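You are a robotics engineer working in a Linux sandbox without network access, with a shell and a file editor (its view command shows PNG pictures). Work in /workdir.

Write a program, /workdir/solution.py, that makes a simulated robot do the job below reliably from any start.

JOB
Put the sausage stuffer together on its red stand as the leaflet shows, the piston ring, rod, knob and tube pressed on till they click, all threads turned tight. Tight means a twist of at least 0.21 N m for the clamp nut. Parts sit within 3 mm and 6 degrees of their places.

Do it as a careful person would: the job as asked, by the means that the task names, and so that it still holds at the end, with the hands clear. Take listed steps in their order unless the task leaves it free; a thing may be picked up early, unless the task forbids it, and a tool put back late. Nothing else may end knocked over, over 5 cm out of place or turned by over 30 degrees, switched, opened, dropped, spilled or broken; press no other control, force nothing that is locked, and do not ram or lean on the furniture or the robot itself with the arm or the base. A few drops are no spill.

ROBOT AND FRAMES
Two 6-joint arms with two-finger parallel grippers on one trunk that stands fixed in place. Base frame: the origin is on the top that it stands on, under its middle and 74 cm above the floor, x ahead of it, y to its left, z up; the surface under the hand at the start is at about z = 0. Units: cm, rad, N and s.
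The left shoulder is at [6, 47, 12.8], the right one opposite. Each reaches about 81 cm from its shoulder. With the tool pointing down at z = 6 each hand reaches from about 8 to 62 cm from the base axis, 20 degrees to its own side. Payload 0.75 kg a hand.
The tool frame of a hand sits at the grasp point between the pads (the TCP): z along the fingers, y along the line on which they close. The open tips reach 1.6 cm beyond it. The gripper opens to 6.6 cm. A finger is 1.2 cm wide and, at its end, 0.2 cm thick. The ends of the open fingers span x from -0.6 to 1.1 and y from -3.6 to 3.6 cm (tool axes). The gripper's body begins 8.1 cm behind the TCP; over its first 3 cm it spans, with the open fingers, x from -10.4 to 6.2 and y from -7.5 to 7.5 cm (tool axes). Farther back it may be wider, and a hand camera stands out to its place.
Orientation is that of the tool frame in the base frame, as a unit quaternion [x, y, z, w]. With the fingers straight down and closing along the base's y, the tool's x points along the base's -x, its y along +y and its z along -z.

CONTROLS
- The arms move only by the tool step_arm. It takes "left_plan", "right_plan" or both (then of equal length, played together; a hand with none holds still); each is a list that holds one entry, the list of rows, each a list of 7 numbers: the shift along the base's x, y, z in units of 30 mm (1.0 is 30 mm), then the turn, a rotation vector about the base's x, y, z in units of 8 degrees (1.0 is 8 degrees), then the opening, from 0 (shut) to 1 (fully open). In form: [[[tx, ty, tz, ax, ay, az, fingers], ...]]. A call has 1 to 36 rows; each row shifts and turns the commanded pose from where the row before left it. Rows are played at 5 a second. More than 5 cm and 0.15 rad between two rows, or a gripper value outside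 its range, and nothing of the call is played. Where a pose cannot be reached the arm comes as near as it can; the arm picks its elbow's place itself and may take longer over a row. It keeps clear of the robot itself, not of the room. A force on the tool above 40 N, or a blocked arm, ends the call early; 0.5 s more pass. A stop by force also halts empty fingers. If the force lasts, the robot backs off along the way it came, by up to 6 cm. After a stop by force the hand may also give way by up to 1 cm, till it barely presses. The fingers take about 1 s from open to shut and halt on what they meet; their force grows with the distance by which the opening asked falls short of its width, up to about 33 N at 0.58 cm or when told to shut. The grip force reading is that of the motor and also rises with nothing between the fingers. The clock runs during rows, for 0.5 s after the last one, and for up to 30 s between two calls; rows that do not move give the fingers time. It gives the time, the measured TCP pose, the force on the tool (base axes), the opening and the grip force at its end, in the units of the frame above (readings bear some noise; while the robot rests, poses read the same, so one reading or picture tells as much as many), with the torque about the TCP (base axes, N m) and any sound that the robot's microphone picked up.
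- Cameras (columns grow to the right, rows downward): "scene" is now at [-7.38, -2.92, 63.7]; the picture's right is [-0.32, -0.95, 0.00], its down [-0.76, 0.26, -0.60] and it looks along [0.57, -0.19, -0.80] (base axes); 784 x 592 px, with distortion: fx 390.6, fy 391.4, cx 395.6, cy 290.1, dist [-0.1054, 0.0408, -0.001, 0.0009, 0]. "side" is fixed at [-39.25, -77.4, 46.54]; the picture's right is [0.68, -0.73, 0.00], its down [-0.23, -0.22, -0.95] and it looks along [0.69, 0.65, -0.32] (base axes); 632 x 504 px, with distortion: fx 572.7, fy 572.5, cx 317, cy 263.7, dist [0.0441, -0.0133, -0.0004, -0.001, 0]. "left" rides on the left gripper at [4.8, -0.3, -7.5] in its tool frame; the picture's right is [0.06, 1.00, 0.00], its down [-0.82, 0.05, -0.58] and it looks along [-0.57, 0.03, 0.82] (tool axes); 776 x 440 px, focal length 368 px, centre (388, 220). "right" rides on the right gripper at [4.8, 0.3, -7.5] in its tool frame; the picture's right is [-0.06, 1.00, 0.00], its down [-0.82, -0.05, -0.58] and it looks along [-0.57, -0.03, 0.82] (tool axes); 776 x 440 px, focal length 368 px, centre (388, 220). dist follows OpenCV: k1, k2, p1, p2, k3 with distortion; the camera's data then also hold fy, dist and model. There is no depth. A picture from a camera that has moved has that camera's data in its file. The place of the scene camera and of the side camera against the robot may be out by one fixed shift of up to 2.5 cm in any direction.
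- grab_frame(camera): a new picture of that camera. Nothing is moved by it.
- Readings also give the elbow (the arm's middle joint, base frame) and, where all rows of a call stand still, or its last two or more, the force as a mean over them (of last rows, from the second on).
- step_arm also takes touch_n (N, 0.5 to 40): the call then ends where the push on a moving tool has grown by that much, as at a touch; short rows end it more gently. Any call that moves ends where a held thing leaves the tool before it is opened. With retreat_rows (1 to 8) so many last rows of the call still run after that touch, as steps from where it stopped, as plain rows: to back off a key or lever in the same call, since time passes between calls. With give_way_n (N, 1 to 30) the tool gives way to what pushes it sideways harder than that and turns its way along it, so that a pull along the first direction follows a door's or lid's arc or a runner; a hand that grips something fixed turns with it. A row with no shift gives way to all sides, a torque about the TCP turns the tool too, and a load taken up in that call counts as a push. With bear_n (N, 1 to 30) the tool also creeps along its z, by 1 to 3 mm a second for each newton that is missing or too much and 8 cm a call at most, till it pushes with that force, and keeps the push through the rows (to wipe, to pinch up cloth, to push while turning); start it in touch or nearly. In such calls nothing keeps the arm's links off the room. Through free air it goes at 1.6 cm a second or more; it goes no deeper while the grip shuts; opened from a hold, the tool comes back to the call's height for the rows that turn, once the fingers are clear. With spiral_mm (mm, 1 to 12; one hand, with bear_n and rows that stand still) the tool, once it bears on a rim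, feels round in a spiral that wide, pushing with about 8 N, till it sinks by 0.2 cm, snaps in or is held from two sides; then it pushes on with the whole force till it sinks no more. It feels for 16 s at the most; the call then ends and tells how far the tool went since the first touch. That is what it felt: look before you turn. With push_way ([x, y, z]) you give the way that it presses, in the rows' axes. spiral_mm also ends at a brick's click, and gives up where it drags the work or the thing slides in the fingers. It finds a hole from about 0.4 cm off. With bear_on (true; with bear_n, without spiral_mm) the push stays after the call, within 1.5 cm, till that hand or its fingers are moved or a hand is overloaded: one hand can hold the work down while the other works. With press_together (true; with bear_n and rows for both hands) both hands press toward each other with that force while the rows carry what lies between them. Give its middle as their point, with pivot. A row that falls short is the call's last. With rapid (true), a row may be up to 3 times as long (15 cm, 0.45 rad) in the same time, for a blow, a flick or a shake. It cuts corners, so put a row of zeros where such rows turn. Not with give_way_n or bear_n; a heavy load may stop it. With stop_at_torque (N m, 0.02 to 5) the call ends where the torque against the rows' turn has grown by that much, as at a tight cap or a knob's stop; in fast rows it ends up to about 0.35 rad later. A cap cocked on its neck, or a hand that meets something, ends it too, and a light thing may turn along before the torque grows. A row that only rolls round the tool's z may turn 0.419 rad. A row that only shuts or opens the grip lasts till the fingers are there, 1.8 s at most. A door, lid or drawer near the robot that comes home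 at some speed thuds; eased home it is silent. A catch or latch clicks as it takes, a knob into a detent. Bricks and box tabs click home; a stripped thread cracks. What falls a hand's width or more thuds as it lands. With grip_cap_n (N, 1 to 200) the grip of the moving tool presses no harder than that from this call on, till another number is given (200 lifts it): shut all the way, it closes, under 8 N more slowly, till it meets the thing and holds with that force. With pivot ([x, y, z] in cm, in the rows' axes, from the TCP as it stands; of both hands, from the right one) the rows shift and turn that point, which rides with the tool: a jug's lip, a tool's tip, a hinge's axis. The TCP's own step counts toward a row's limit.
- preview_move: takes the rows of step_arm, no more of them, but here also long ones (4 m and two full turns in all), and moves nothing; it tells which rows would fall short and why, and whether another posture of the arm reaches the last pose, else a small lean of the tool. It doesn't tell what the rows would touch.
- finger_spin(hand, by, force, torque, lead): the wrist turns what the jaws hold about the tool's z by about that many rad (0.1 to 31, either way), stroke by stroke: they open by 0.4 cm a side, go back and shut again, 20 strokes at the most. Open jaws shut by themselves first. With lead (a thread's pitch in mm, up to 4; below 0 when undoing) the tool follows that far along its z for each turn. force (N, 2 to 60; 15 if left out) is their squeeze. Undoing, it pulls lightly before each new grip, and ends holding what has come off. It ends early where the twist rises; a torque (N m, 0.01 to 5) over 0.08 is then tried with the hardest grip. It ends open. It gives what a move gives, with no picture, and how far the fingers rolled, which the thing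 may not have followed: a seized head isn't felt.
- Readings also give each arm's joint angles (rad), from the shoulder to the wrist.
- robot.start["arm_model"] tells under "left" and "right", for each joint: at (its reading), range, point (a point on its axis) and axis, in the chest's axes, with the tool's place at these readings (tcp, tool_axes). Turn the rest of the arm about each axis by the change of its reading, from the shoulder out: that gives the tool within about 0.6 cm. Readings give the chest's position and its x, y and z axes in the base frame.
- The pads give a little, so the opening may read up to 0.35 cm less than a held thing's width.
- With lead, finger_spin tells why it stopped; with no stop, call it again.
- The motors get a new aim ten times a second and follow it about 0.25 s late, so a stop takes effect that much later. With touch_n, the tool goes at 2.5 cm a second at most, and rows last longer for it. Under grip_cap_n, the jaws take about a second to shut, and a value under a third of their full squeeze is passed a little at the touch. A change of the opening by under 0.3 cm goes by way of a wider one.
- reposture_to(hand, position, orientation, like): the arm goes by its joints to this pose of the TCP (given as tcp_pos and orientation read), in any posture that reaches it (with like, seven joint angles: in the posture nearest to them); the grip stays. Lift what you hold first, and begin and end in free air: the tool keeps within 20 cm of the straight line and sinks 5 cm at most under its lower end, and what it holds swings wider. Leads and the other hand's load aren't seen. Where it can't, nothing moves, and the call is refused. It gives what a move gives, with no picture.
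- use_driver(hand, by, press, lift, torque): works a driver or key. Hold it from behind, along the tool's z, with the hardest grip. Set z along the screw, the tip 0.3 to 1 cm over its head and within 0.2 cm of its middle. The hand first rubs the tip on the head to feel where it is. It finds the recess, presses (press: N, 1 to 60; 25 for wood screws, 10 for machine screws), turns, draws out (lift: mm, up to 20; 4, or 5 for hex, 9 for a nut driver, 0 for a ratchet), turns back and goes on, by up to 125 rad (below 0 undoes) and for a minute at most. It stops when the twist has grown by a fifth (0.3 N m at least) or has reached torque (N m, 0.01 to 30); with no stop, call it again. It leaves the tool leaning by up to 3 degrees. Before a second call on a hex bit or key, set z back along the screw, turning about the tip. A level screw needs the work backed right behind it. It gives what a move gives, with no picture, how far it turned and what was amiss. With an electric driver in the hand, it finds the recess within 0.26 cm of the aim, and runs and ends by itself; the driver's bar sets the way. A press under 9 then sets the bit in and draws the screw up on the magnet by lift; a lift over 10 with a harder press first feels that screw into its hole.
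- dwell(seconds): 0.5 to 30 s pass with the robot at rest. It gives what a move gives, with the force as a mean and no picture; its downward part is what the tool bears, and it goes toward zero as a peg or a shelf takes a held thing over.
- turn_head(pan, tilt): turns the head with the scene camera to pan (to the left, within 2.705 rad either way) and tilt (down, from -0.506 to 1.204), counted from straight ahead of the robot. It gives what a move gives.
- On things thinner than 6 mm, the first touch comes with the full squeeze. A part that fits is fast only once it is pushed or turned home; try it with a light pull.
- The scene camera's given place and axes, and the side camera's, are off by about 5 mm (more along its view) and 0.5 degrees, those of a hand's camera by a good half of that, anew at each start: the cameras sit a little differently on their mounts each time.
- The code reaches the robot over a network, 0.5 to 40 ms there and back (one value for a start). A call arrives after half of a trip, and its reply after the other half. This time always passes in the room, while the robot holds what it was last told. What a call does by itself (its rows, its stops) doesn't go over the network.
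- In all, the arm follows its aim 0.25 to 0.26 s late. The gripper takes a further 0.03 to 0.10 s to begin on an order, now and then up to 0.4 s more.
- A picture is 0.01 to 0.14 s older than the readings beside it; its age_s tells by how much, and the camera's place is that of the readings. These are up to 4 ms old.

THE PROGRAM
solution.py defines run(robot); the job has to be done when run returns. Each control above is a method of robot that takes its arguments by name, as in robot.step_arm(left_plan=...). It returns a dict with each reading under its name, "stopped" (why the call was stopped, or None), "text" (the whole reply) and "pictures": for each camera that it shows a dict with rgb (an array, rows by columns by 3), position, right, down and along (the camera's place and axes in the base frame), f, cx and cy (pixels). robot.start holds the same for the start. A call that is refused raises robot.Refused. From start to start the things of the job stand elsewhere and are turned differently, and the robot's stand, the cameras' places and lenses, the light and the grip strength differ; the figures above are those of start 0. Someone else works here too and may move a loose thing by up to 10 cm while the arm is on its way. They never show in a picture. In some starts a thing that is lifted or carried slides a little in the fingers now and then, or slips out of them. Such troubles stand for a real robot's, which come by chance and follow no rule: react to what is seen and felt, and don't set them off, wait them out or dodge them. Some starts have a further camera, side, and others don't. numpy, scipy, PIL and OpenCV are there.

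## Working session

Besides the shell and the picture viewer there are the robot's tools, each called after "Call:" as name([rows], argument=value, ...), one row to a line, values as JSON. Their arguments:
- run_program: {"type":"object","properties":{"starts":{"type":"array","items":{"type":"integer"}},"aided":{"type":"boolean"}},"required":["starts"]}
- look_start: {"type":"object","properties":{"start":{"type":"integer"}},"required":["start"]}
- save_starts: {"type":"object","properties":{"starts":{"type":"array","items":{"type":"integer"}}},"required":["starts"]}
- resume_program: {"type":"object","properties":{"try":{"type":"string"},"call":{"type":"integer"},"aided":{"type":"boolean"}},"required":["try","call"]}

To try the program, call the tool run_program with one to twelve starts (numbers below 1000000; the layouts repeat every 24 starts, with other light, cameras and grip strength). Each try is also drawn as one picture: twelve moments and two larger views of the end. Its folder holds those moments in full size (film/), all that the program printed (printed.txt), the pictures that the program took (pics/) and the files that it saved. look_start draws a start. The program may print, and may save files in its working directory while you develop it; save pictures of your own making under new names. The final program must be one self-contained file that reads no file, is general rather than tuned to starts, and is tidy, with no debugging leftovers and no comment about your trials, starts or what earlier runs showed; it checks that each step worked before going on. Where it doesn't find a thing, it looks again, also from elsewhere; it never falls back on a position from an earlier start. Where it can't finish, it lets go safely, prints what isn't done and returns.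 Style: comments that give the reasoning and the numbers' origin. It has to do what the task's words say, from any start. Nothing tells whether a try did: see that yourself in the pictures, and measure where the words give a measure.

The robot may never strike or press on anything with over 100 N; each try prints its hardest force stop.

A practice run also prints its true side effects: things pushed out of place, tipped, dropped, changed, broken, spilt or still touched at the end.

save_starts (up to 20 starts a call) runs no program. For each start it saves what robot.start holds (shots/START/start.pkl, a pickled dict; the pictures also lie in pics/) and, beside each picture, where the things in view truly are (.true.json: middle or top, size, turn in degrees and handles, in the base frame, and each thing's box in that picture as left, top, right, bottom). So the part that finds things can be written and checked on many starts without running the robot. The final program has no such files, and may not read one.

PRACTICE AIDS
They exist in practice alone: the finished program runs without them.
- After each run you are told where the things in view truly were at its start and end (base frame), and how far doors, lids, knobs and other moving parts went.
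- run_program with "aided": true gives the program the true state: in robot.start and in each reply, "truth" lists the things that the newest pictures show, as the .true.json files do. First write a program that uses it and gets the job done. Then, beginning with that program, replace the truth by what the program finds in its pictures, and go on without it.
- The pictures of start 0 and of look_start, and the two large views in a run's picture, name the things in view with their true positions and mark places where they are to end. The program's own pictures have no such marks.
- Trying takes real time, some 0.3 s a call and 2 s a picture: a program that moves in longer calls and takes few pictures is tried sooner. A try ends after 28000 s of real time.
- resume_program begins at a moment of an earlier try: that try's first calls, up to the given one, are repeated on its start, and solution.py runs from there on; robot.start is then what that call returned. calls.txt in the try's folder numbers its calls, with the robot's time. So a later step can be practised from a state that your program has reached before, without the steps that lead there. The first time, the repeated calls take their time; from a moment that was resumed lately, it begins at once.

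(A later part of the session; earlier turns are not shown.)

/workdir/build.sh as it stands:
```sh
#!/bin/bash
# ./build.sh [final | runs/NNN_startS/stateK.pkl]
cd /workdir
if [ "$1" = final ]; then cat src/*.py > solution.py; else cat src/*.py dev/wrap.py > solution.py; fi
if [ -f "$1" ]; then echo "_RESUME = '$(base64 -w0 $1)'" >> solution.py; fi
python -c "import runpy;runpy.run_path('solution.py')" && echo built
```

```bash
cd /workdir && grep -n -B14 -A3 "barrel doesn't go home" runs/049_start267/trace.txt | cut -c1-220 | head -50; echo ------; grep -n -B14 -A3 "bush doesn't go home" runs/049_start270/trace.txt | cut -c1-220 | head -50
```

```text
364-  #194 t360.6 step r4  p[35.65, -20.84, 18.76] F[0.1, 1.1, 4.4] Mz0.06 q6 -0.546 w5.87 g32.9 
365-  #195 t362.0 step r4  p[35.79, -20.81, 18.72] F[-1.0, 1.3, 4.4] Mz0.06 q6 -0.545 w5.87 g32.5 
366-  #196 t363.3 step r4  p[35.66, -20.77, 19.14] F[-2.5, -0.9, 4.6] Mz0.1 q6 -0.543 w5.87 g32.8 
367-  #197 t364.6 step r4  p[35.62, -20.75, 18.94] F[0.6, 0.5, 4.5] Mz0.13 q6 -0.541 w5.87 g32.7 
368-  #198 t365.9 step r4  p[35.61, -20.9, 18.96] F[2.1, 1.4, 5.1] Mz0.08 q6 -0.543 w5.87 g32.1 
369-  #199 t367.2 step r4  p[35.75, -20.84, 19.0] F[-1.0, 0.8, 4.2] Mz0.08 q6 -0.546 w5.87 g32.7 
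370-  #200 t368.6 step r4  p[35.74, -20.81, 19.06] F[0.2, 0.9, 10.4] Mz0.16 q6 -0.538 w5.87 g32.7 
371-    settled [-0.01  0.31  1.12]
372-  #201 t369.9 step r4  p[35.82, -20.77, 17.73] F[1.7, 1.3, 5.2] Mz0.09 q6 -0.553 w5.87 g32.5 
373-    lower to 0.75: 0.77 aside(base) [ 0.34  1.73 -0.01]
374-  #202 t371.0 step r3  p[35.81, -20.76, 17.62] F[1.3, -0.5, 23.5] Mz0.19 q6 -0.56 w5.87 g32.8 
375-    lower to -0.30: 0.67 aside(base) [ 1.52  3.18 -0.01]
376-  #203 t372.3 step r4  p[35.85, -20.59, 17.61] F[-1.0, -2.9, 26.5] Mz0.14 q6 -0.555 w5.87 g32.5 
377-    lower to -0.70: 0.67 aside(base) [ 2.7   5.59 -0.02]
378:mount barrel: the barrel doesn't go home
379-> lay_down [] cpu88
380-  #204 t380.5 step r36  p[11.7, -5.44, 20.12] F[1.7, 2.6, 2.5] Mz0.09 q6 -1.475 w5.87 g32.8 
381-  #205 t381.6 step r3  p[11.75, -5.53, 15.93] F[1.3, 0.5, 4.1] Mz0.12 q6 -1.529 w5.87 g32.3 
------
359-    lower to 1.90: 1.88 aside(base) [-0.44  0.6   0.  ]
360-> enter [1.14] cpu41
361-    fit firm bush share 0.84 moved mm[1.72 0.79 0.65] deg[ 0.03 -0.01 -0.03] at[ 0.06 -0.07 19.58] axis[-0.08  0.09]
362-    fit loose bush share 0.86 moved mm[-0.47 -0.26  0.25] deg[ 0.01  0.01 -0.01] at[ 0.03 -0.09 19.6 ] axis[-0.14  0.1 ]
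363-    fit loose bush share 0.87 moved mm[-0.4  -0.21  0.21] deg[ 0.14 -0.08 -0.13] at[ 0.03 -0.08 19.59] axis[-0.23 -0.03]
364-    fit sight_stand stand share 0.88 moved mm[-0.18 -0.55 -0.13] deg[-0.03  0.01 -0.04] at[-0.02 -0.05 -0.01] axis[0.01 0.03]
365-  #223 t330.5 step r1  p[35.36, -15.99, 21.9] F[7.5, 8.9, 2.4] Mz-0.08 q6 0.593 w2.85 g27.0 
366-    settled [0.07 0.45 0.2 ]
367-  #224 t331.9 step r4  p[35.43, -15.89, 20.78] F[2.7, 2.7, 10.9] Mz-0.11 q6 0.614 w2.85 g26.6 
368-    lower to 0.29: 0.44 aside(base) [ 0.78  1.43 -0.  ]
369-  #225 t332.8 step r2  p[35.48, -15.85, 20.78] F[-1.0, 3.8, 17.7] Mz-0.2 q6 0.614 w2.85 g26.6 
370-    lower to -0.30: 0.44 aside(base) [ 1.66  2.18 -0.  ]
371-  #226 t333.9 step r3  p[35.5, -15.85, 20.77] F[-0.3, 3.8, 20.3] Mz-0.14 q6 0.627 w2.81 g27.0 
372-    lower to -0.70: 0.45 aside(base) [ 2.16  2.38 -0.  ]
373:mount bush: the bush doesn't go home
374-> lay_down [] cpu41
375-  #227 t340.1 step r26  p[23.12, -8.99, 6.93] F[1.3, 2.6, 3.2] Mz-0.04 q6 2.388 w2.81 g26.8 
376-    fit firm bush share 0.71 moved mm[ 1.13 -1.75  0.58] deg[-0.02  0.01  0.02] at[-12.57   6.09   4.  ] axis[-0.07 -0.01]
```

```bash
cd /workdir && ls; ls dev | tr '\n' ' '; ls *.png dev/*.png 2>/dev/null | grep -i -E "leaf|sheet"
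```

```text
build.sh
dev
final_039.py
final_045.py
final_048.py
mont.py
pics
runs
shots
solution.py
solution_037.py
src
src_024
src_026
src_028
src_029
src_032
src_036
src_039
start0
v
anyhow.py ba0.pkl bias.py bias2.py boxpnp.py cal230.py cal_all.py col.pkl col.py col2.py descent.py enters.py exp_arm.py exp_base.py exp_drop.py exp_drop_data.py exp_prev.py exp_spiral.py fing.pkl fitfing.py fitgeo.py fitkin.py fits.py gates.py geo.py geo0.pkl geo1.pkl hunts.py inhand.py kin.py lag.py lagdata.pkl lagfit.py lagkf.py lagkf2.py lib.py moved.py moves.py ov.py padz.py pred0.pkl reach.py reach2.py reach3.py rect.py refit.py rel.py ring_depth.py ringstat.py rough.py sba.py shapes.py shares.py show.py slides.py state.py sub.py survey.py t1.py t10.py t11.py t12.py t13.py t14.py t2.pkl t2.py t3.py t4.py t5.py t6.py t7.py t8.py t9.py tr.sh ts.sh tube.py tube2.py tube3.py twists.py views.py wrap.py yoke_rel.py 
```

```bash
cd /workdir && ls -t v | tr '\n' ' ' | cut -c1-1500; echo; ls v | grep -i -E "leaf|lf|sheet"
```

```text
r0.txt r1.txt r.txt a.png b.png p22.png p9.png p6.png c22.png c9.png c6.png 
```

```bash
cd /workdir && cat > dev/leaf.py <<'E'
import cv2, json, glob, numpy as np
# pick the hand picture in which the leaflet's white takes up the most room
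best=[]
for f in glob.glob('runs/048_start25[0-3]/pics/*_right.png'):
    im=cv2.imread(f); h=cv2.cvtColor(im,cv2.COLOR_BGR2HSV)
    g=cv2.Canny(im,80,160)
    best.append((g.mean(),f))
best.sort(reverse=True); print(best[:4])
ims=[cv2.resize(cv2.rotate(cv2.imread(f),cv2.ROTATE_180),None,fx=1.7,fy=1.7,interpolation=cv2.INTER_CUBIC) for _,f in best[:2]]
cv2.imwrite('v/leaf_check.png',np.vstack(ims))
E
python dev/leaf.py
```

```text
[(np.float64(15.635777881911903), 'runs/048_start252/pics/018_right.png'), (np.float64(15.118966729147141), 'runs/048_start250/pics/018_right.png'), (np.float64(14.594687207122774), 'runs/048_start252/pics/013_right.png'), (np.float64(14.313129686035614), 'runs/048_start250/pics/526_right.png')]
```

View /workdir/v/leaf_check.png

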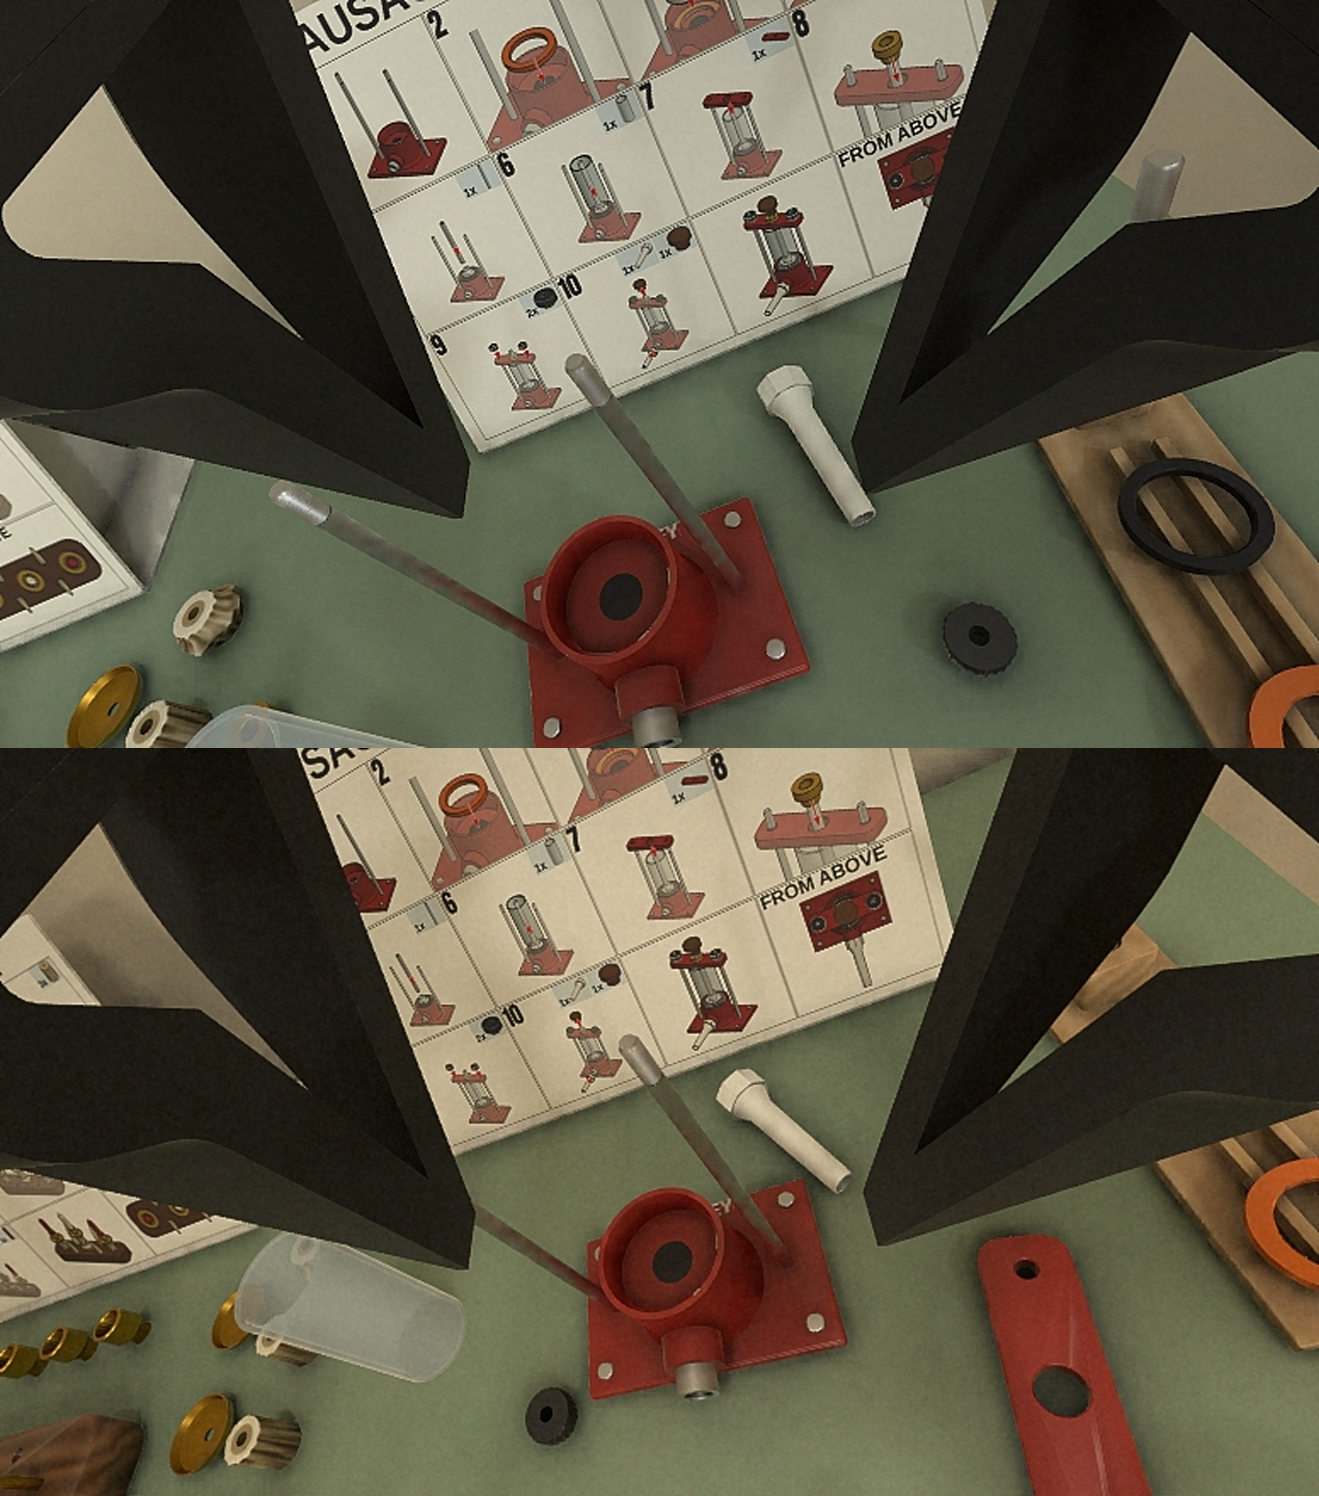

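```bash
cd /workdir && ./build.sh final && cmp solution.py final_048.py && echo same_as_tested; grep -n "nothing between" -B8 solution.py | cut -c1-150
```

```text
built
same_as_tested
967-            why, self.heard = self.reply["stopped"], self.heard + str(self.reply.get("heard", ""))
968-            if why or "commanded pose is now" in self.reply["text"]:
969-                self.start_over()
970-            if "out of reach" in self.reply["text"]:  # the rest of the rows weren't played
971-                self.way, self.miss_doubt = np.zeros(6), spread(0.2, 0.4)
972-                self.aim = self.ahead(self.q, self.way)
973-                raise Stuck("the arm fell short of a pose")
974-            if (why and "left the tool" in why) or (self.opening == 0 and self.width < 0.3):
975:                raise Dropped("there is nothing between the fingers")
```

Call:
run_program(starts=[274,275,276,277,278,279,280,281,282,283,284,285])

```text
start 274: the program ran to its end; ended at 796 s after 524 calls; force stops 0; side effects: none; picture: runs/050_start274/film.png
truly, at the start (base frame, cm): base seal middle [30.9, -43.6, 2.0], turned 93.0 degrees; stuffer barrel middle [37.5, 4.6, 6.3], turned 179.0 degrees; piston middle [46.9, 4.6, 1.7], turned 31.0 degrees; yoke bar middle [27.0, -31.5, 0.6], turned -9.0 degrees; guide bush middle [20.3, -20.2, 1.0], turned 171.0 degrees; piston ring middle [40.2, -43.0, 2.1], turned 93.0 degrees; push rod middle [47.7, -42.6, 8.3], turned 93.0 degrees; clamp nut middle [18.6, -12.6, 0.8], turned 112.0 degrees; clamp nut middle [30.4, -6.1, 0.8], turned -166.0 degrees; palm knob middle [12.4, -0.2, 1.7], turned 1.0 degrees; stuffing tube middle [44.0, -23.0, 1.2], turned -58.0 degrees; walnut base middle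 [32.4, 46.7, 5.7], turned -90.0 degrees; parts rest middle [38.7, -43.1, 1.9], turned 3.0 degrees; candle cup middle [45.4, 39.2, 1.6], turned 90.0 degrees; candle middle [29.9, 72.0, 4.4], turned 90.0 degrees; candle middle [36.9, 72.0, 4.4], turned 90.0 degrees
truly, at the end (base frame, cm): base seal middle [36.0, -15.7, 4.9], turned 134.0 degrees; stuffer barrel middle [35.9, -15.8, 11.4], turned 20.0 degrees; piston middle [35.8, -15.8, 6.8], turned 25.0 degrees; yoke bar middle [35.9, -15.8, 18.2], turned 90.0 degrees; guide bush middle [35.8, -15.8, 18.7], turned 158.0 degrees; piston ring middle [35.8, -15.8, 6.4], turned 106.0 degrees; push rod middle [35.8, -15.8, 14.4], turned 132.0 degrees; clamp nut middle [35.9, -21.2, 19.6], turned 135.0 degrees; clamp nut middle [35.9, -10.4, 19.6], turned 109.0 degrees; palm knob middle [35.8, -15.8, 22.4], turned 20.0 degrees; stuffing tube middle [25.6, -15.8, 3.0], turned -90.0 degrees; walnut base middle [32.4, 46.7, 5.7], turned -90.0 degrees; parts rest middle [38.7, -43.1, 1.9], turned 3.0 degrees; candle cup middle [45.4, 39.2, 1.6], turned 90.0 degrees; candle middle [29.9, 72.0, 4.4], turned 90.0 degrees; candle middle [36.9, 72.0, 4.4], turned 90.0 degrees
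mount piston: the barrel has to be put aside first
The stuffer is together.

start 275: the program ran to its end; ended at 994 s after 615 calls; force stops 1, the hardest at 40 N; side effects: none; picture: runs/050_start275/film.png
truly, at the start (base frame, cm): base seal middle [26.1, -42.1, 2.0], turned 99.0 degrees; stuffer barrel middle [24.8, -0.8, 6.3], turned -167.0 degrees; piston middle [35.1, 0.8, 1.7], turned -25.0 degrees; yoke bar middle [18.2, -30.6, 0.6], turned -4.0 degrees; guide bush middle [47.3, -1.5, 1.0], turned 161.0 degrees; piston ring middle [35.3, -40.7, 2.1], turned 99.0 degrees; push rod middle [42.8, -39.6, 8.3], turned 99.0 degrees; clamp nut middle [15.6, 10.0, 0.8], turned 125.0 degrees; clamp nut middle [25.3, -17.5, 0.8], turned 38.0 degrees; palm knob middle [46.3, 8.7, 1.7], turned -58.0 degrees; stuffing tube middle [42.8, -27.4, 1.2], turned -36.0 degrees; walnut base middle [32.4, 46.7, 5.7], turned -90.0 degrees; parts rest middle [33.9, -40.9, 1.9], turned 9.0 degrees; candle cup middle [45.4, 39.2, 1.6], turned 90.0 degrees; leaflet middle [62.3, 46.7, 13.3], turned -90.0 degrees; candle middle [36.9, 72.0, 4.4], turned 90.0 degrees
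truly, at the end (base frame, cm): base seal middle [35.9, -15.8, 4.9], turned 138.0 degrees; stuffer barrel middle [35.9, -15.7, 11.3], turned -174.0 degrees; piston middle [35.9, -15.7, 6.8], turned -11.0 degrees; yoke bar middle [35.9, -15.7, 18.2], turned 90.0 degrees; guide bush middle [35.9, -15.7, 18.7], turned -21.0 degrees; piston ring middle [35.9, -15.7, 6.4], turned -36.0 degrees; push rod middle [35.9, -15.7, 14.4], turned 123.0 degrees; clamp nut middle [35.9, -10.4, 19.6], turned 21.0 degrees; clamp nut middle [35.9, -21.2, 19.6], turned -31.0 degrees; palm knob middle [35.9, -15.6, 22.4], turned -134.0 degrees; stuffing tube middle [25.6, -15.8, 3.0], turned -90.0 degrees; walnut base middle [32.4, 46.7, 5.7], turned -90.0 degrees; parts rest middle [33.6, -39.6, 1.9], turned 11.0 degrees; candle cup middle [45.4, 39.2, 1.6], turned 90.0 degrees; leaflet middle [62.3, 46.7, 13.3], turned -90.0 degrees; candle middle [36.9, 72.0, 4.4], turned 90.0 degrees
mount ring: there is nothing between the fingers
mount ring: the ring could not be gripped
mount rod: the arm ran into something
mount bush: there is nothing between the fingers
mount bush: the bush can't be reached
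mount bush: the bush has been moved
mount bush: the bush needs another grip
mount knob: something is in the hand's way
The stuffer is together.

start 276: the program ran to its end; ended at 823 s after 576 calls; force stops 0; side effects: none; picture: runs/050_start276/film.png
truly, at the start (base frame, cm): base seal middle [22.2, -45.1, 2.0], turned 82.0 degrees; stuffer barrel middle [30.6, -5.9, 6.3], turned -138.0 degrees; piston middle [21.0, -15.3, 1.7], turned 167.0 degrees; yoke bar middle [15.3, -28.2, 0.6], turned -130.0 degrees; guide bush middle [37.5, 4.8, 1.0], turned 18.0 degrees; piston ring middle [31.4, -46.3, 2.1], turned 82.0 degrees; push rod middle [38.9, -47.4, 8.3], turned 82.0 degrees; clamp nut middle [29.7, -35.9, 0.8], turned -87.0 degrees; clamp nut middle [27.1, -13.7, 0.8], turned 0.0 degrees; palm knob middle [19.5, -1.7, 1.7], turned -166.0 degrees; stuffing tube middle [42.0, -33.2, 1.2], turned -82.0 degrees; walnut base middle [32.4, 41.7, 5.7], turned -90.0 degrees; parts rest middle [30.0, -46.1, 1.9], turned -8.0 degrees; leaflet middle [62.3, 41.7, 13.3], turned -90.0 degrees; candle cup middle [45.4, 34.2, 1.6], turned 90.0 degrees; candle middle [36.9, 67.0, 4.4], turned 90.0 degrees
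truly, at the end (base frame, cm): base seal middle [35.9, -20.8, 4.9], turned 130.0 degrees; stuffer barrel middle [35.9, -20.8, 11.3], turned -122.0 degrees; piston middle [35.8, -20.7, 6.8], turned 158.0 degrees; yoke bar middle [35.8, -20.8, 18.2], turned -90.0 degrees; guide bush middle [35.8, -20.7, 18.7], turned -2.0 degrees; piston ring middle [35.8, -20.7, 6.4], turned 108.0 degrees; push rod middle [35.8, -20.7, 14.4], turned 75.0 degrees; clamp nut middle [35.9, -15.4, 19.6], turned -153.0 degrees; clamp nut middle [35.9, -26.2, 19.6], turned -61.0 degrees; palm knob middle [35.8, -20.7, 22.4], turned 157.0 degrees; stuffing tube middle [25.6, -20.8, 3.0], turned -90.0 degrees; walnut base middle [32.4, 41.7, 5.7], turned -90.0 degrees; parts rest middle [29.9, -46.1, 1.9], turned -8.0 degrees; leaflet middle [62.3, 41.7, 13.3], turned -90.0 degrees; candle cup middle [45.4, 34.2, 1.6], turned 90.0 degrees; candle middle [36.9, 67.0, 4.4], turned 90.0 degrees
mount rod: the rod doesn't click
mount rod: the rod doesn't click
mount rod: the rod has been moved
The stuffer is together.

start 277: the program ran to its end; ended at 2285 s after 730 calls; force stops 0; side effects: none; picture: runs/050_start277/film.png
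truly, at the start (base frame, cm): base seal middle [30.0, -41.3, 2.0], turned 75.0 degrees; stuffer barrel middle [35.5, -1.2, 6.3], turned 171.0 degrees; piston middle [21.4, 3.9, 1.7], turned -23.0 degrees; yoke bar middle [26.9, -29.6, 0.6], turned 178.0 degrees; guide bush middle [47.0, -10.7, 1.0], turned 115.0 degrees; piston ring middle [39.0, -43.7, 2.1], turned 75.0 degrees; push rod middle [46.3, -45.6, 8.3], turned 75.0 degrees; clamp nut middle [15.9, -19.7, 0.8], turned -180.0 degrees; clamp nut middle [24.3, -7.8, 0.8], turned 22.0 degrees; palm knob middle [26.2, -21.8, 1.7], turned 12.0 degrees; stuffing tube middle [41.0, -27.8, 1.2], turned -41.0 degrees; walnut base middle [32.4, 46.7, 5.7], turned -90.0 degrees; candle cup middle [45.4, 39.2, 1.6], turned 90.0 degrees; parts rest middle [37.6, -43.3, 1.9], turned -15.0 degrees; leaflet middle [62.3, 46.7, 13.3], turned -90.0 degrees; candle middle [36.9, 72.0, 4.4], turned 90.0 degrees
truly, at the end (base frame, cm): base seal middle [35.9, -15.7, 4.9], turned 113.0 degrees; stuffer barrel middle [35.9, -15.8, 11.4], turned -124.0 degrees; piston middle [35.8, -15.8, 6.8], turned -45.0 degrees; yoke bar middle [36.0, -15.7, 18.2], turned -90.0 degrees; guide bush middle [47.0, -10.7, 1.0], turned 115.0 degrees; piston ring middle [35.8, -15.8, 6.4], turned 117.0 degrees; push rod middle [35.8, -15.8, 14.4], turned 131.0 degrees; clamp nut middle [15.9, -19.7, 0.8], turned -180.0 degrees; clamp nut middle [24.3, -7.8, 0.8], turned 22.0 degrees; palm knob middle [26.2, -21.8, 1.7], turned 12.0 degrees; stuffing tube middle [41.0, -27.8, 1.2], turned -41.0 degrees; walnut base middle [32.4, 46.7, 5.7], turned -90.0 degrees; candle cup middle [45.4, 39.2, 1.6], turned 90.0 degrees; parts rest middle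 [37.5, -43.3, 1.9], turned -15.0 degrees; leaflet middle [62.3, 46.7, 13.3], turned -90.0 degrees; candle middle [36.9, 72.0, 4.4], turned 90.0 degrees
mount ring: the ring doesn't click
mount ring: the ring doesn't click
mount ring: the ring doesn't go in
mount yoke: there is nothing between the fingers
mount yoke: the yoke is nowhere to be seen
mount yoke: the yoke is nowhere to be seen
mount yoke: the yoke is nowhere to be seen
mount yoke: the yoke is nowhere to be seen
mount yoke: the yoke can't be reached
mount yoke: the yoke is nowhere to be seen
mount yoke: the yoke is nowhere to be seen
mount yoke: the yoke is nowhere to be seen
mount yoke: the yoke is nowhere to be seen
Not done: mount yoke, mount bush, mount nut 1, run_down nut 1, mount nut 2, run_down nut 2, tighten nut 2, tighten nut 1, tighten nut 2, mount knob, mount tube

start 278: the program ran to its end; ended at 674 s after 451 calls; force stops 0; side effects: none; picture: runs/050_start278/film.png
truly, at the start (base frame, cm): base seal middle [23.8, -47.8, 2.0], turned 95.0 degrees; stuffer barrel middle [40.1, 0.9, 6.3], turned 73.0 degrees; piston middle [24.6, 1.3, 1.7], turned 35.0 degrees; yoke bar middle [40.9, -12.6, 0.6], turned 64.0 degrees; guide bush middle [7.4, -11.6, 1.0], turned 111.0 degrees; piston ring middle [33.1, -47.0, 2.1], turned 95.0 degrees; push rod middle [40.5, -46.3, 8.3], turned 95.0 degrees; clamp nut middle [28.0, -7.2, 0.8], turned 89.0 degrees; clamp nut middle [22.1, -22.3, 0.8], turned 71.0 degrees; palm knob middle [10.4, -18.0, 1.7], turned -157.0 degrees; stuffing tube middle [39.0, -28.1, 1.2], turned -51.0 degrees; leaflet middle [57.3, 41.7, 13.3], turned -90.0 degrees; parts rest middle [31.6, -47.1, 1.9], turned 5.0 degrees; walnut base middle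 [27.4, 41.7, 5.7], turned -90.0 degrees; candle cup middle [40.4, 34.2, 1.6], turned 90.0 degrees; candle middle [38.9, 67.0, 4.4], turned 90.0 degrees
truly, at the end (base frame, cm): base seal middle [30.9, -20.8, 4.9], turned 150.0 degrees; stuffer barrel middle [30.9, -20.8, 11.3], turned 75.0 degrees; piston middle [30.9, -20.7, 6.8], turned 28.0 degrees; yoke bar middle [30.9, -20.7, 18.2], turned 90.0 degrees; guide bush middle [30.9, -20.8, 18.7], turned 66.0 degrees; piston ring middle [30.9, -20.7, 6.4], turned 179.0 degrees; push rod middle [30.9, -20.7, 14.4], turned 147.0 degrees; clamp nut middle [30.9, -26.2, 19.6], turned 70.0 degrees; clamp nut middle [30.9, -15.4, 19.6], turned -169.0 degrees; palm knob middle [30.9, -20.7, 22.4], turned 173.0 degrees; stuffing tube middle [20.6, -20.8, 3.0], turned -90.0 degrees; leaflet middle [57.3, 41.7, 13.3], turned -90.0 degrees; parts rest middle [31.5, -47.1, 1.9], turned 5.0 degrees; walnut base middle [27.4, 41.7, 5.7], turned -90.0 degrees; candle cup middle [40.4, 34.2, 1.6], turned 90.0 degrees; candle middle [38.9, 67.0, 4.4], turned 90.0 degrees
mount tube: the tube needs another grip
The stuffer is together.

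start 279: the program ran to its end; ended at 669 s after 456 calls; force stops 0; side effects: none; picture: runs/050_start279/film.png
truly, at the start (base frame, cm): base seal middle [22.0, -44.2, 2.0], turned 99.0 degrees; stuffer barrel middle [23.1, -1.8, 6.3], turned -16.0 degrees; piston middle [33.7, -2.1, 1.7], turned -12.0 degrees; yoke bar middle [23.6, -31.3, 0.6], turned 1.0 degrees; guide bush middle [19.9, -10.0, 1.0], turned -91.0 degrees; piston ring middle [31.2, -42.7, 2.1], turned 99.0 degrees; push rod middle [38.6, -41.6, 8.3], turned 99.0 degrees; clamp nut middle [40.5, -10.4, 0.8], turned -82.0 degrees; clamp nut middle [42.0, -22.7, 0.8], turned -171.0 degrees; palm knob middle [14.0, -23.2, 1.7], turned 97.0 degrees; stuffing tube middle [37.5, -33.4, 1.2], turned -89.0 degrees; leaflet middle [57.3, 46.7, 13.3], turned -90.0 degrees; candle cup middle [40.4, 39.2, 1.6], turned 90.0 degrees; parts rest middle [29.8, -43.0, 1.9], turned 9.0 degrees; walnut base middle [27.4, 46.7, 5.7], turned -90.0 degrees; candle middle [38.9, 72.0, 4.4], turned 90.0 degrees
truly, at the end (base frame, cm): base seal middle [31.0, -15.7, 4.9], turned 137.0 degrees; stuffer barrel middle [30.8, -15.7, 11.3], turned -25.0 degrees; piston middle [30.9, -15.8, 6.8], turned -2.0 degrees; yoke bar middle [30.8, -15.7, 18.2], turned 90.0 degrees; guide bush middle [30.9, -15.7, 18.7], turned -163.0 degrees; piston ring middle [30.9, -15.8, 6.4], turned 108.0 degrees; push rod middle [30.9, -15.8, 14.4], turned 135.0 degrees; clamp nut middle [30.9, -10.4, 19.6], turned -143.0 degrees; clamp nut middle [30.9, -21.2, 19.6], turned -139.0 degrees; palm knob middle [30.9, -15.8, 22.4], turned 77.0 degrees; stuffing tube middle [20.6, -15.8, 3.0], turned -90.0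 degrees; leaflet middle [57.3, 46.7, 13.3], turned -90.0 degrees; candle cup middle [40.4, 39.2, 1.6], turned 90.0 degrees; parts rest middle [29.8, -42.9, 1.9], turned 9.0 degrees; walnut base middle [27.4, 46.7, 5.7], turned -90.0 degrees; candle middle [38.9, 72.0, 4.4], turned 90.0 degrees
mount yoke: there is nothing between the fingers
The stuffer is together.

start 280: the program ran to its end; ended at 627 s after 433 calls; force stops 0; side effects: none; picture: runs/050_start280/film.png
truly, at the start (base frame, cm): base seal middle [26.4, -43.7, 2.0], turned 84.0 degrees; stuffer barrel middle [46.6, -19.2, 6.3], turned -84.0 degrees; piston middle [16.9, -3.0, 1.7], turned -92.0 degrees; yoke bar middle [21.1, -28.9, 0.6], turned -102.0 degrees; guide bush middle [46.0, 4.7, 1.0], turned 133.0 degrees; piston ring middle [35.7, -44.6, 2.1], turned 84.0 degrees; push rod middle [43.2, -45.3, 8.3], turned 84.0 degrees; clamp nut middle [31.5, -33.4, 0.8], turned 84.0 degrees; clamp nut middle [23.7, -15.5, 0.8], turned -80.0 degrees; palm knob middle [41.4, -2.2, 1.7], turned -27.0 degrees; stuffing tube middle [44.6, -33.3, 1.2], turned -69.0 degrees; walnut base middle [32.4, 41.7, 5.7], turned -90.0 degrees; candle middle [29.9, 67.0, 4.4], turned 90.0 degrees; candle middle [36.9, 67.0, 4.4], turned 90.0 degrees; candle cup middle [45.4, 34.2, 1.6], turned 90.0 degrees; candle middle [43.9, 67.0, 4.4], turned 90.0 degrees
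truly, at the end (base frame, cm): base seal middle [36.0, -20.8, 4.9], turned 125.0 degrees; stuffer barrel middle [35.9, -20.7, 11.3], turned -61.0 degrees; piston middle [35.8, -20.7, 6.8], turned -111.0 degrees; yoke bar middle [35.9, -20.7, 18.2], turned -90.0 degrees; guide bush middle [35.9, -20.7, 18.7], turned 128.0 degrees; piston ring middle [35.8, -20.7, 6.4], turned 110.0 degrees; push rod middle [35.8, -20.7, 14.4], turned 134.0 degrees; clamp nut middle [35.9, -26.2, 19.6], turned 157.0 degrees; clamp nut middle [35.9, -15.4, 19.6], turned 178.0 degrees; palm knob middle [35.8, -20.7, 22.4], turned -134.0 degrees; stuffing tube middle [25.6, -20.8, 3.0], turned -90.0 degrees; walnut base middle [32.4, 41.7, 5.7], turned -90.0 degrees; candle middle [29.9, 67.0, 4.4], turned 90.0 degrees; candle middle [36.9, 67.0, 4.4], turned 90.0 degrees; candle cup middle [45.4, 34.2, 1.6], turned 90.0 degrees; candle middle [43.9, 67.0, 4.4], turned 90.0 degrees
The stuffer is together.

start 281: the program ran to its end; ended at 738 s after 508 calls; force stops 0; side effects: none; picture: runs/050_start281/film.png
truly, at the start (base frame, cm): base seal middle [23.4, -40.6, 2.0], turned 73.0 degrees; stuffer barrel middle [20.6, 3.2, 6.3], turned 48.0 degrees; piston middle [9.4, -14.9, 1.7], turned 39.0 degrees; yoke bar middle [10.3, -25.6, 0.6], turned -155.0 degrees; guide bush middle [41.5, 0.5, 1.0], turned 75.0 degrees; piston ring middle [32.3, -43.2, 2.1], turned 73.0 degrees; push rod middle [39.5, -45.4, 8.3], turned 73.0 degrees; clamp nut middle [29.9, -4.5, 0.8], turned 65.0 degrees; clamp nut middle [43.7, -11.9, 0.8], turned 100.0 degrees; palm knob middle [19.9, -14.5, 1.7], turned 64.0 degrees; stuffing tube middle [40.3, -25.6,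 1.2], turned -35.0 degrees; leaflet middle [57.3, 46.7, 13.3], turned -90.0 degrees; candle cup middle [40.4, 39.2, 1.6], turned 90.0 degrees; parts rest middle [30.9, -42.8, 1.9], turned -17.0 degrees; walnut base middle [27.4, 46.7, 5.7], turned -90.0 degrees; candle middle [38.9, 72.0, 4.4], turned 90.0 degrees
truly, at the end (base frame, cm): base seal middle [31.0, -15.8, 4.9], turned 113.0 degrees; stuffer barrel middle [30.9, -15.8, 11.3], turned 41.0 degrees; piston middle [30.9, -15.7, 6.8], turned 72.0 degrees; yoke bar middle [30.8, -15.8, 18.2], turned -90.0 degrees; guide bush middle [30.9, -15.8, 18.7], turned 127.0 degrees; piston ring middle [30.9, -15.7, 6.4], turned -10.0 degrees; push rod middle [30.9, -15.7, 14.4], turned 132.0 degrees; clamp nut middle [30.9, -10.4, 19.6], turned -139.0 degrees; clamp nut middle [30.9, -21.2, 19.6], turned 158.0 degrees; palm knob middle [30.9, -15.7, 22.4], turned -19.0 degrees; stuffing tube middle [20.6, -15.8, 3.0], turned -90.0 degrees; leaflet middle [57.3, 46.7, 13.3], turned -90.0 degrees; candle cup middle [40.4, 39.2, 1.6], turned 90.0 degrees; parts rest middle [30.8, -42.8, 1.9], turned -17.0 degrees; walnut base middle [27.4, 46.7, 5.7], turned -90.0 degrees; candle middle [38.9, 72.0, 4.4], turned 90.0 degrees
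The stuffer is together.

start 282: the program ran to its end; ended at 999 s after 643 calls; force stops 0; side effects: none; picture: runs/050_start282/film.png
truly, at the start (base frame, cm): base seal middle [23.7, -45.2, 2.0], turned 103.0 degrees; stuffer barrel middle [40.0, -19.9, 6.3], turned -6.0 degrees; piston middle [17.8, 8.5, 1.7], turned 36.0 degrees; yoke bar middle [14.2, -29.2, 0.6], turned -137.0 degrees; guide bush middle [31.1, -2.6, 1.0], turned -169.0 degrees; piston ring middle [32.7, -43.0, 2.1], turned 103.0 degrees; push rod middle [40.0, -41.2, 8.3], turned 103.0 degrees; clamp nut middle [13.2, -13.4, 0.8], turned 11.0 degrees; clamp nut middle [20.9, 1.1, 0.8], turned -6.0 degrees; palm knob middle [33.6, 9.4, 1.7], turned -134.0 degrees; stuffing tube middle [34.1, -32.7, 1.2], turned -90.0 degrees; walnut base middle [27.4, 46.7, 5.7], turned -90.0 degrees; candle cup middle [40.4, 39.2, 1.6], turned 90.0 degrees; leaflet middle [57.3, 46.7, 13.3], turned -90.0 degrees; candle middle [31.9, 72.0, 4.4], turned 90.0 degrees; candle middle [24.9, 72.0, 4.4], turned 90.0 degrees
truly, at the end (base frame, cm): base seal middle [30.9, -15.8, 4.9], turned -141.0 degrees; stuffer barrel middle [30.9, -15.7, 11.4], turned -45.0 degrees; piston middle [30.9, -15.7, 6.8], turned 14.0 degrees; yoke bar middle [30.8, -15.7, 18.2], turned -90.0 degrees; guide bush middle [30.9, -15.7, 18.7], turned -167.0 degrees; piston ring middle [30.9, -15.7, 6.4], turned -30.0 degrees; push rod middle [30.9, -15.7, 14.4], turned 150.0 degrees; clamp nut middle [30.9, -10.4, 19.6], turned -98.0 degrees; clamp nut middle [30.9, -21.2, 19.6], turned 15.0 degrees; palm knob middle [30.9, -15.6, 22.4], turned -146.0 degrees; stuffing tube middle [20.6,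 -15.8, 3.0], turned -90.0 degrees; walnut base middle [27.4, 46.7, 5.7], turned -90.0 degrees; candle cup middle [40.4, 39.2, 1.6], turned 90.0 degrees; leaflet middle [57.3, 46.7, 13.3], turned -90.0 degrees; candle middle [31.9, 72.0, 4.4], turned 90.0 degrees; candle middle [24.9, 72.0, 4.4], turned 90.0 degrees
mount seal: there is nothing between the fingers
mount seal: the seal needs another grip
mount ring: the ring doesn't go in
The stuffer is together.

start 283: the program ran to its end; ended at 752 s after 517 calls; force stops 0; side effects: none; picture: runs/050_start283/film.png
truly, at the start (base frame, cm): base seal middle [24.6, -41.7, 2.0], turned 99.0 degrees; stuffer barrel middle [27.0, 1.0, 6.3], turned -2.0 degrees; piston middle [11.8, -2.1, 1.7], turned 72.0 degrees; yoke bar middle [9.6, -25.2, 0.6], turned -10.0 degrees; guide bush middle [17.5, -12.0, 1.0], turned -3.0 degrees; piston ring middle [33.8, -40.3, 2.1], turned 99.0 degrees; push rod middle [41.2, -39.1, 8.3], turned 99.0 degrees; clamp nut middle [26.6, -6.2, 0.8], turned 157.0 degrees; clamp nut middle [15.0, 8.6, 0.8], turned 73.0 degrees; palm knob middle [36.3, -4.7, 1.7], turned -112.0 degrees; stuffing tube middle [35.1, -29.0, 1.2], turned -95.0 degrees; leaflet middle [57.3, 46.7, 13.3], turned -90.0 degrees; candle cup middle [40.4, 39.2, 1.6], turned 90.0 degrees; parts rest middle [32.3, -40.5, 1.9], turned 9.0 degrees; walnut base middle [27.4, 46.7, 5.7], turned -90.0 degrees; candle middle [38.9, 72.0, 4.4], turned 90.0 degrees
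truly, at the end (base frame, cm): base seal middle [31.0, -15.8, 4.9], turned 138.0 degrees; stuffer barrel middle [31.0, -15.8, 11.4], turned 5.0 degrees; piston middle [30.9, -15.8, 6.8], turned 35.0 degrees; yoke bar middle [30.9, -15.7, 18.2], turned -90.0 degrees; guide bush middle [30.9, -15.8, 18.7], turned -23.0 degrees; piston ring middle [30.9, -15.8, 6.4], turned 109.0 degrees; push rod middle [30.9, -15.8, 14.4], turned 134.0 degrees; clamp nut middle [30.9, -21.2, 19.6], turned 161.0 degrees; clamp nut middle [30.9, -10.4, 19.6], turned -23.0 degrees; palm knob middle [30.9, -15.8, 22.4], turned -151.0 degrees; stuffing tube middle [20.6, -15.8, 3.0], turned -90.0 degrees; leaflet middle [57.3, 46.7, 13.3], turned -90.0 degrees; candle cup middle [40.4, 39.2, 1.6], turned 90.0 degrees; parts rest middle [32.3, -40.6, 1.9], turned 8.0 degrees; walnut base middle [27.4, 46.7, 5.7], turned -90.0 degrees; candle middle [38.9, 72.0, 4.4], turned 90.0 degrees
mount ring: the ring has popped off
The stuffer is together.

start 284: the program ran to its end; ended at 677 s after 479 calls; force stops 0; side effects: none; picture: runs/050_start284/film.png
truly, at the start (base frame, cm): base seal middle [24.9, -39.1, 2.0], turned 81.0 degrees; stuffer barrel middle [39.9, 6.5, 6.3], turned 97.0 degrees; piston middle [11.6, 8.0, 1.7], turned 76.0 degrees; yoke bar middle [14.9, -10.7, 0.6], turned 93.0 degrees; guide bush middle [27.2, 3.2, 1.0], turned 2.0 degrees; piston ring middle [34.1, -40.5, 2.1], turned 81.0 degrees; push rod middle [41.5, -41.7, 8.3], turned 81.0 degrees; clamp nut middle [34.8, -3.4, 0.8], turned 155.0 degrees; clamp nut middle [37.3, -31.8, 0.8], turned -92.0 degrees; palm knob middle [42.5, -8.5, 1.7], turned -113.0 degrees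; stuffing tube middle [27.6, -26.3, 1.2], turned -100.0 degrees; leaflet middle [57.3, 46.7, 13.3], turned -90.0 degrees; candle cup middle [40.4, 39.2, 1.6], turned 90.0 degrees; walnut base middle [27.4, 46.7, 5.7], turned -90.0 degrees; parts rest middle [32.6, -40.3, 1.9], turned -9.0 degrees; candle middle [38.9, 72.0, 4.4], turned 90.0 degrees
truly, at the end (base frame, cm): base seal middle [30.9, -15.7, 4.9], turned 105.0 degrees; stuffer barrel middle [30.9, -15.8, 11.4], turned 102.0 degrees; piston middle [30.8, -15.8, 6.8], turned 44.0 degrees; yoke bar middle [30.9, -15.8, 18.2], turned 90.0 degrees; guide bush middle [30.9, -15.7, 18.7], turned -15.0 degrees; piston ring middle [30.8, -15.8, 6.4], turned 109.0 degrees; push rod middle [30.8, -15.8, 14.4], turned 124.0 degrees; clamp nut middle [30.9, -10.4, 19.6], turned 66.0 degrees; clamp nut middle [30.9, -21.2, 19.6], turned 24.0 degrees; palm knob middle [30.8, -15.7, 22.4], turned -107.0 degrees; stuffing tube middle [20.6, -15.8, 3.0], turned -90.0 degrees; leaflet middle [57.3, 46.7, 13.3], turned -90.0 degrees; candle cup middle [40.4, 39.2, 1.6], turned 90.0 degrees; walnut base middle [27.4, 46.7, 5.7], turned -90.0 degrees; parts rest middle [32.6, -40.3, 1.9], turned -9.0 degrees; candle middle [38.9, 72.0, 4.4], turned 90.0 degrees
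The stuffer is together.

start 285: the program ran to its end; ended at 745 s after 512 calls; force stops 0; side effects: none; picture: runs/050_start285/film.png
truly, at the start (base frame, cm): base seal middle [21.5, -38.9, 2.0], turned 89.0 degrees; stuffer barrel middle [14.5, 3.9, 6.3], turned -65.0 degrees; piston middle [30.2, 6.1, 1.7], turned 18.0 degrees; yoke bar middle [14.0, -9.1, 0.6], turned 155.0 degrees; guide bush middle [41.5, -17.5, 1.0], turned 105.0 degrees; piston ring middle [30.8, -39.0, 2.1], turned 89.0 degrees; push rod middle [38.3, -39.1, 8.3], turned 89.0 degrees; clamp nut middle [31.6, -3.4, 0.8], turned 147.0 degrees; clamp nut middle [10.4, -18.4, 0.8], turned -173.0 degrees; palm knob middle [22.0, -21.8, 1.7], turned 48.0 degrees; stuffing tube middle [38.0, -25.8, 1.2], turned -53.0 degrees; walnut base middle [27.4, 46.7, 5.7], turned -90.0 degrees; parts rest middle [29.3, -39.0, 1.9], turned -1.0 degrees; candle cup middle [40.4, 39.2, 1.6], turned 90.0 degrees; leaflet middle [57.3, 46.7, 13.3], turned -90.0 degrees; candle middle [31.9, 72.0, 4.4], turned 90.0 degrees
truly, at the end (base frame, cm): base seal middle [30.9, -15.7, 4.9], turned 113.0 degrees; stuffer barrel middle [30.8, -15.8, 11.3], turned -89.0 degrees; piston middle [30.9, -15.7, 6.8], turned 1.0 degrees; yoke bar middle [31.0, -15.8, 18.2], turned 90.0 degrees; guide bush middle [30.9, -15.7, 18.7], turned -158.0 degrees; piston ring middle [30.9, -15.7, 6.4], turned 110.0 degrees; push rod middle [30.9, -15.7, 14.4], turned -33.0 degrees; clamp nut middle [30.9, -10.4, 19.6], turned 74.0 degrees; clamp nut middle [30.9, -21.2, 19.6], turned 178.0 degrees; palm knob middle [30.9, -15.7, 22.4], turned -123.0 degrees; stuffing tube middle [20.6,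 -15.8, 3.0], turned -90.0 degrees; walnut base middle [27.4, 46.7, 5.7], turned -90.0 degrees; parts rest middle [29.2, -39.0, 1.9], turned -1.0 degrees; candle cup middle [40.4, 39.2, 1.6], turned 90.0 degrees; leaflet middle [57.3, 46.7, 13.3], turned -90.0 degrees; candle middle [31.9, 72.0, 4.4], turned 90.0 degrees
mount rod: the rod doesn't click
mount rod: the rod doesn't click
The stuffer is together.
```

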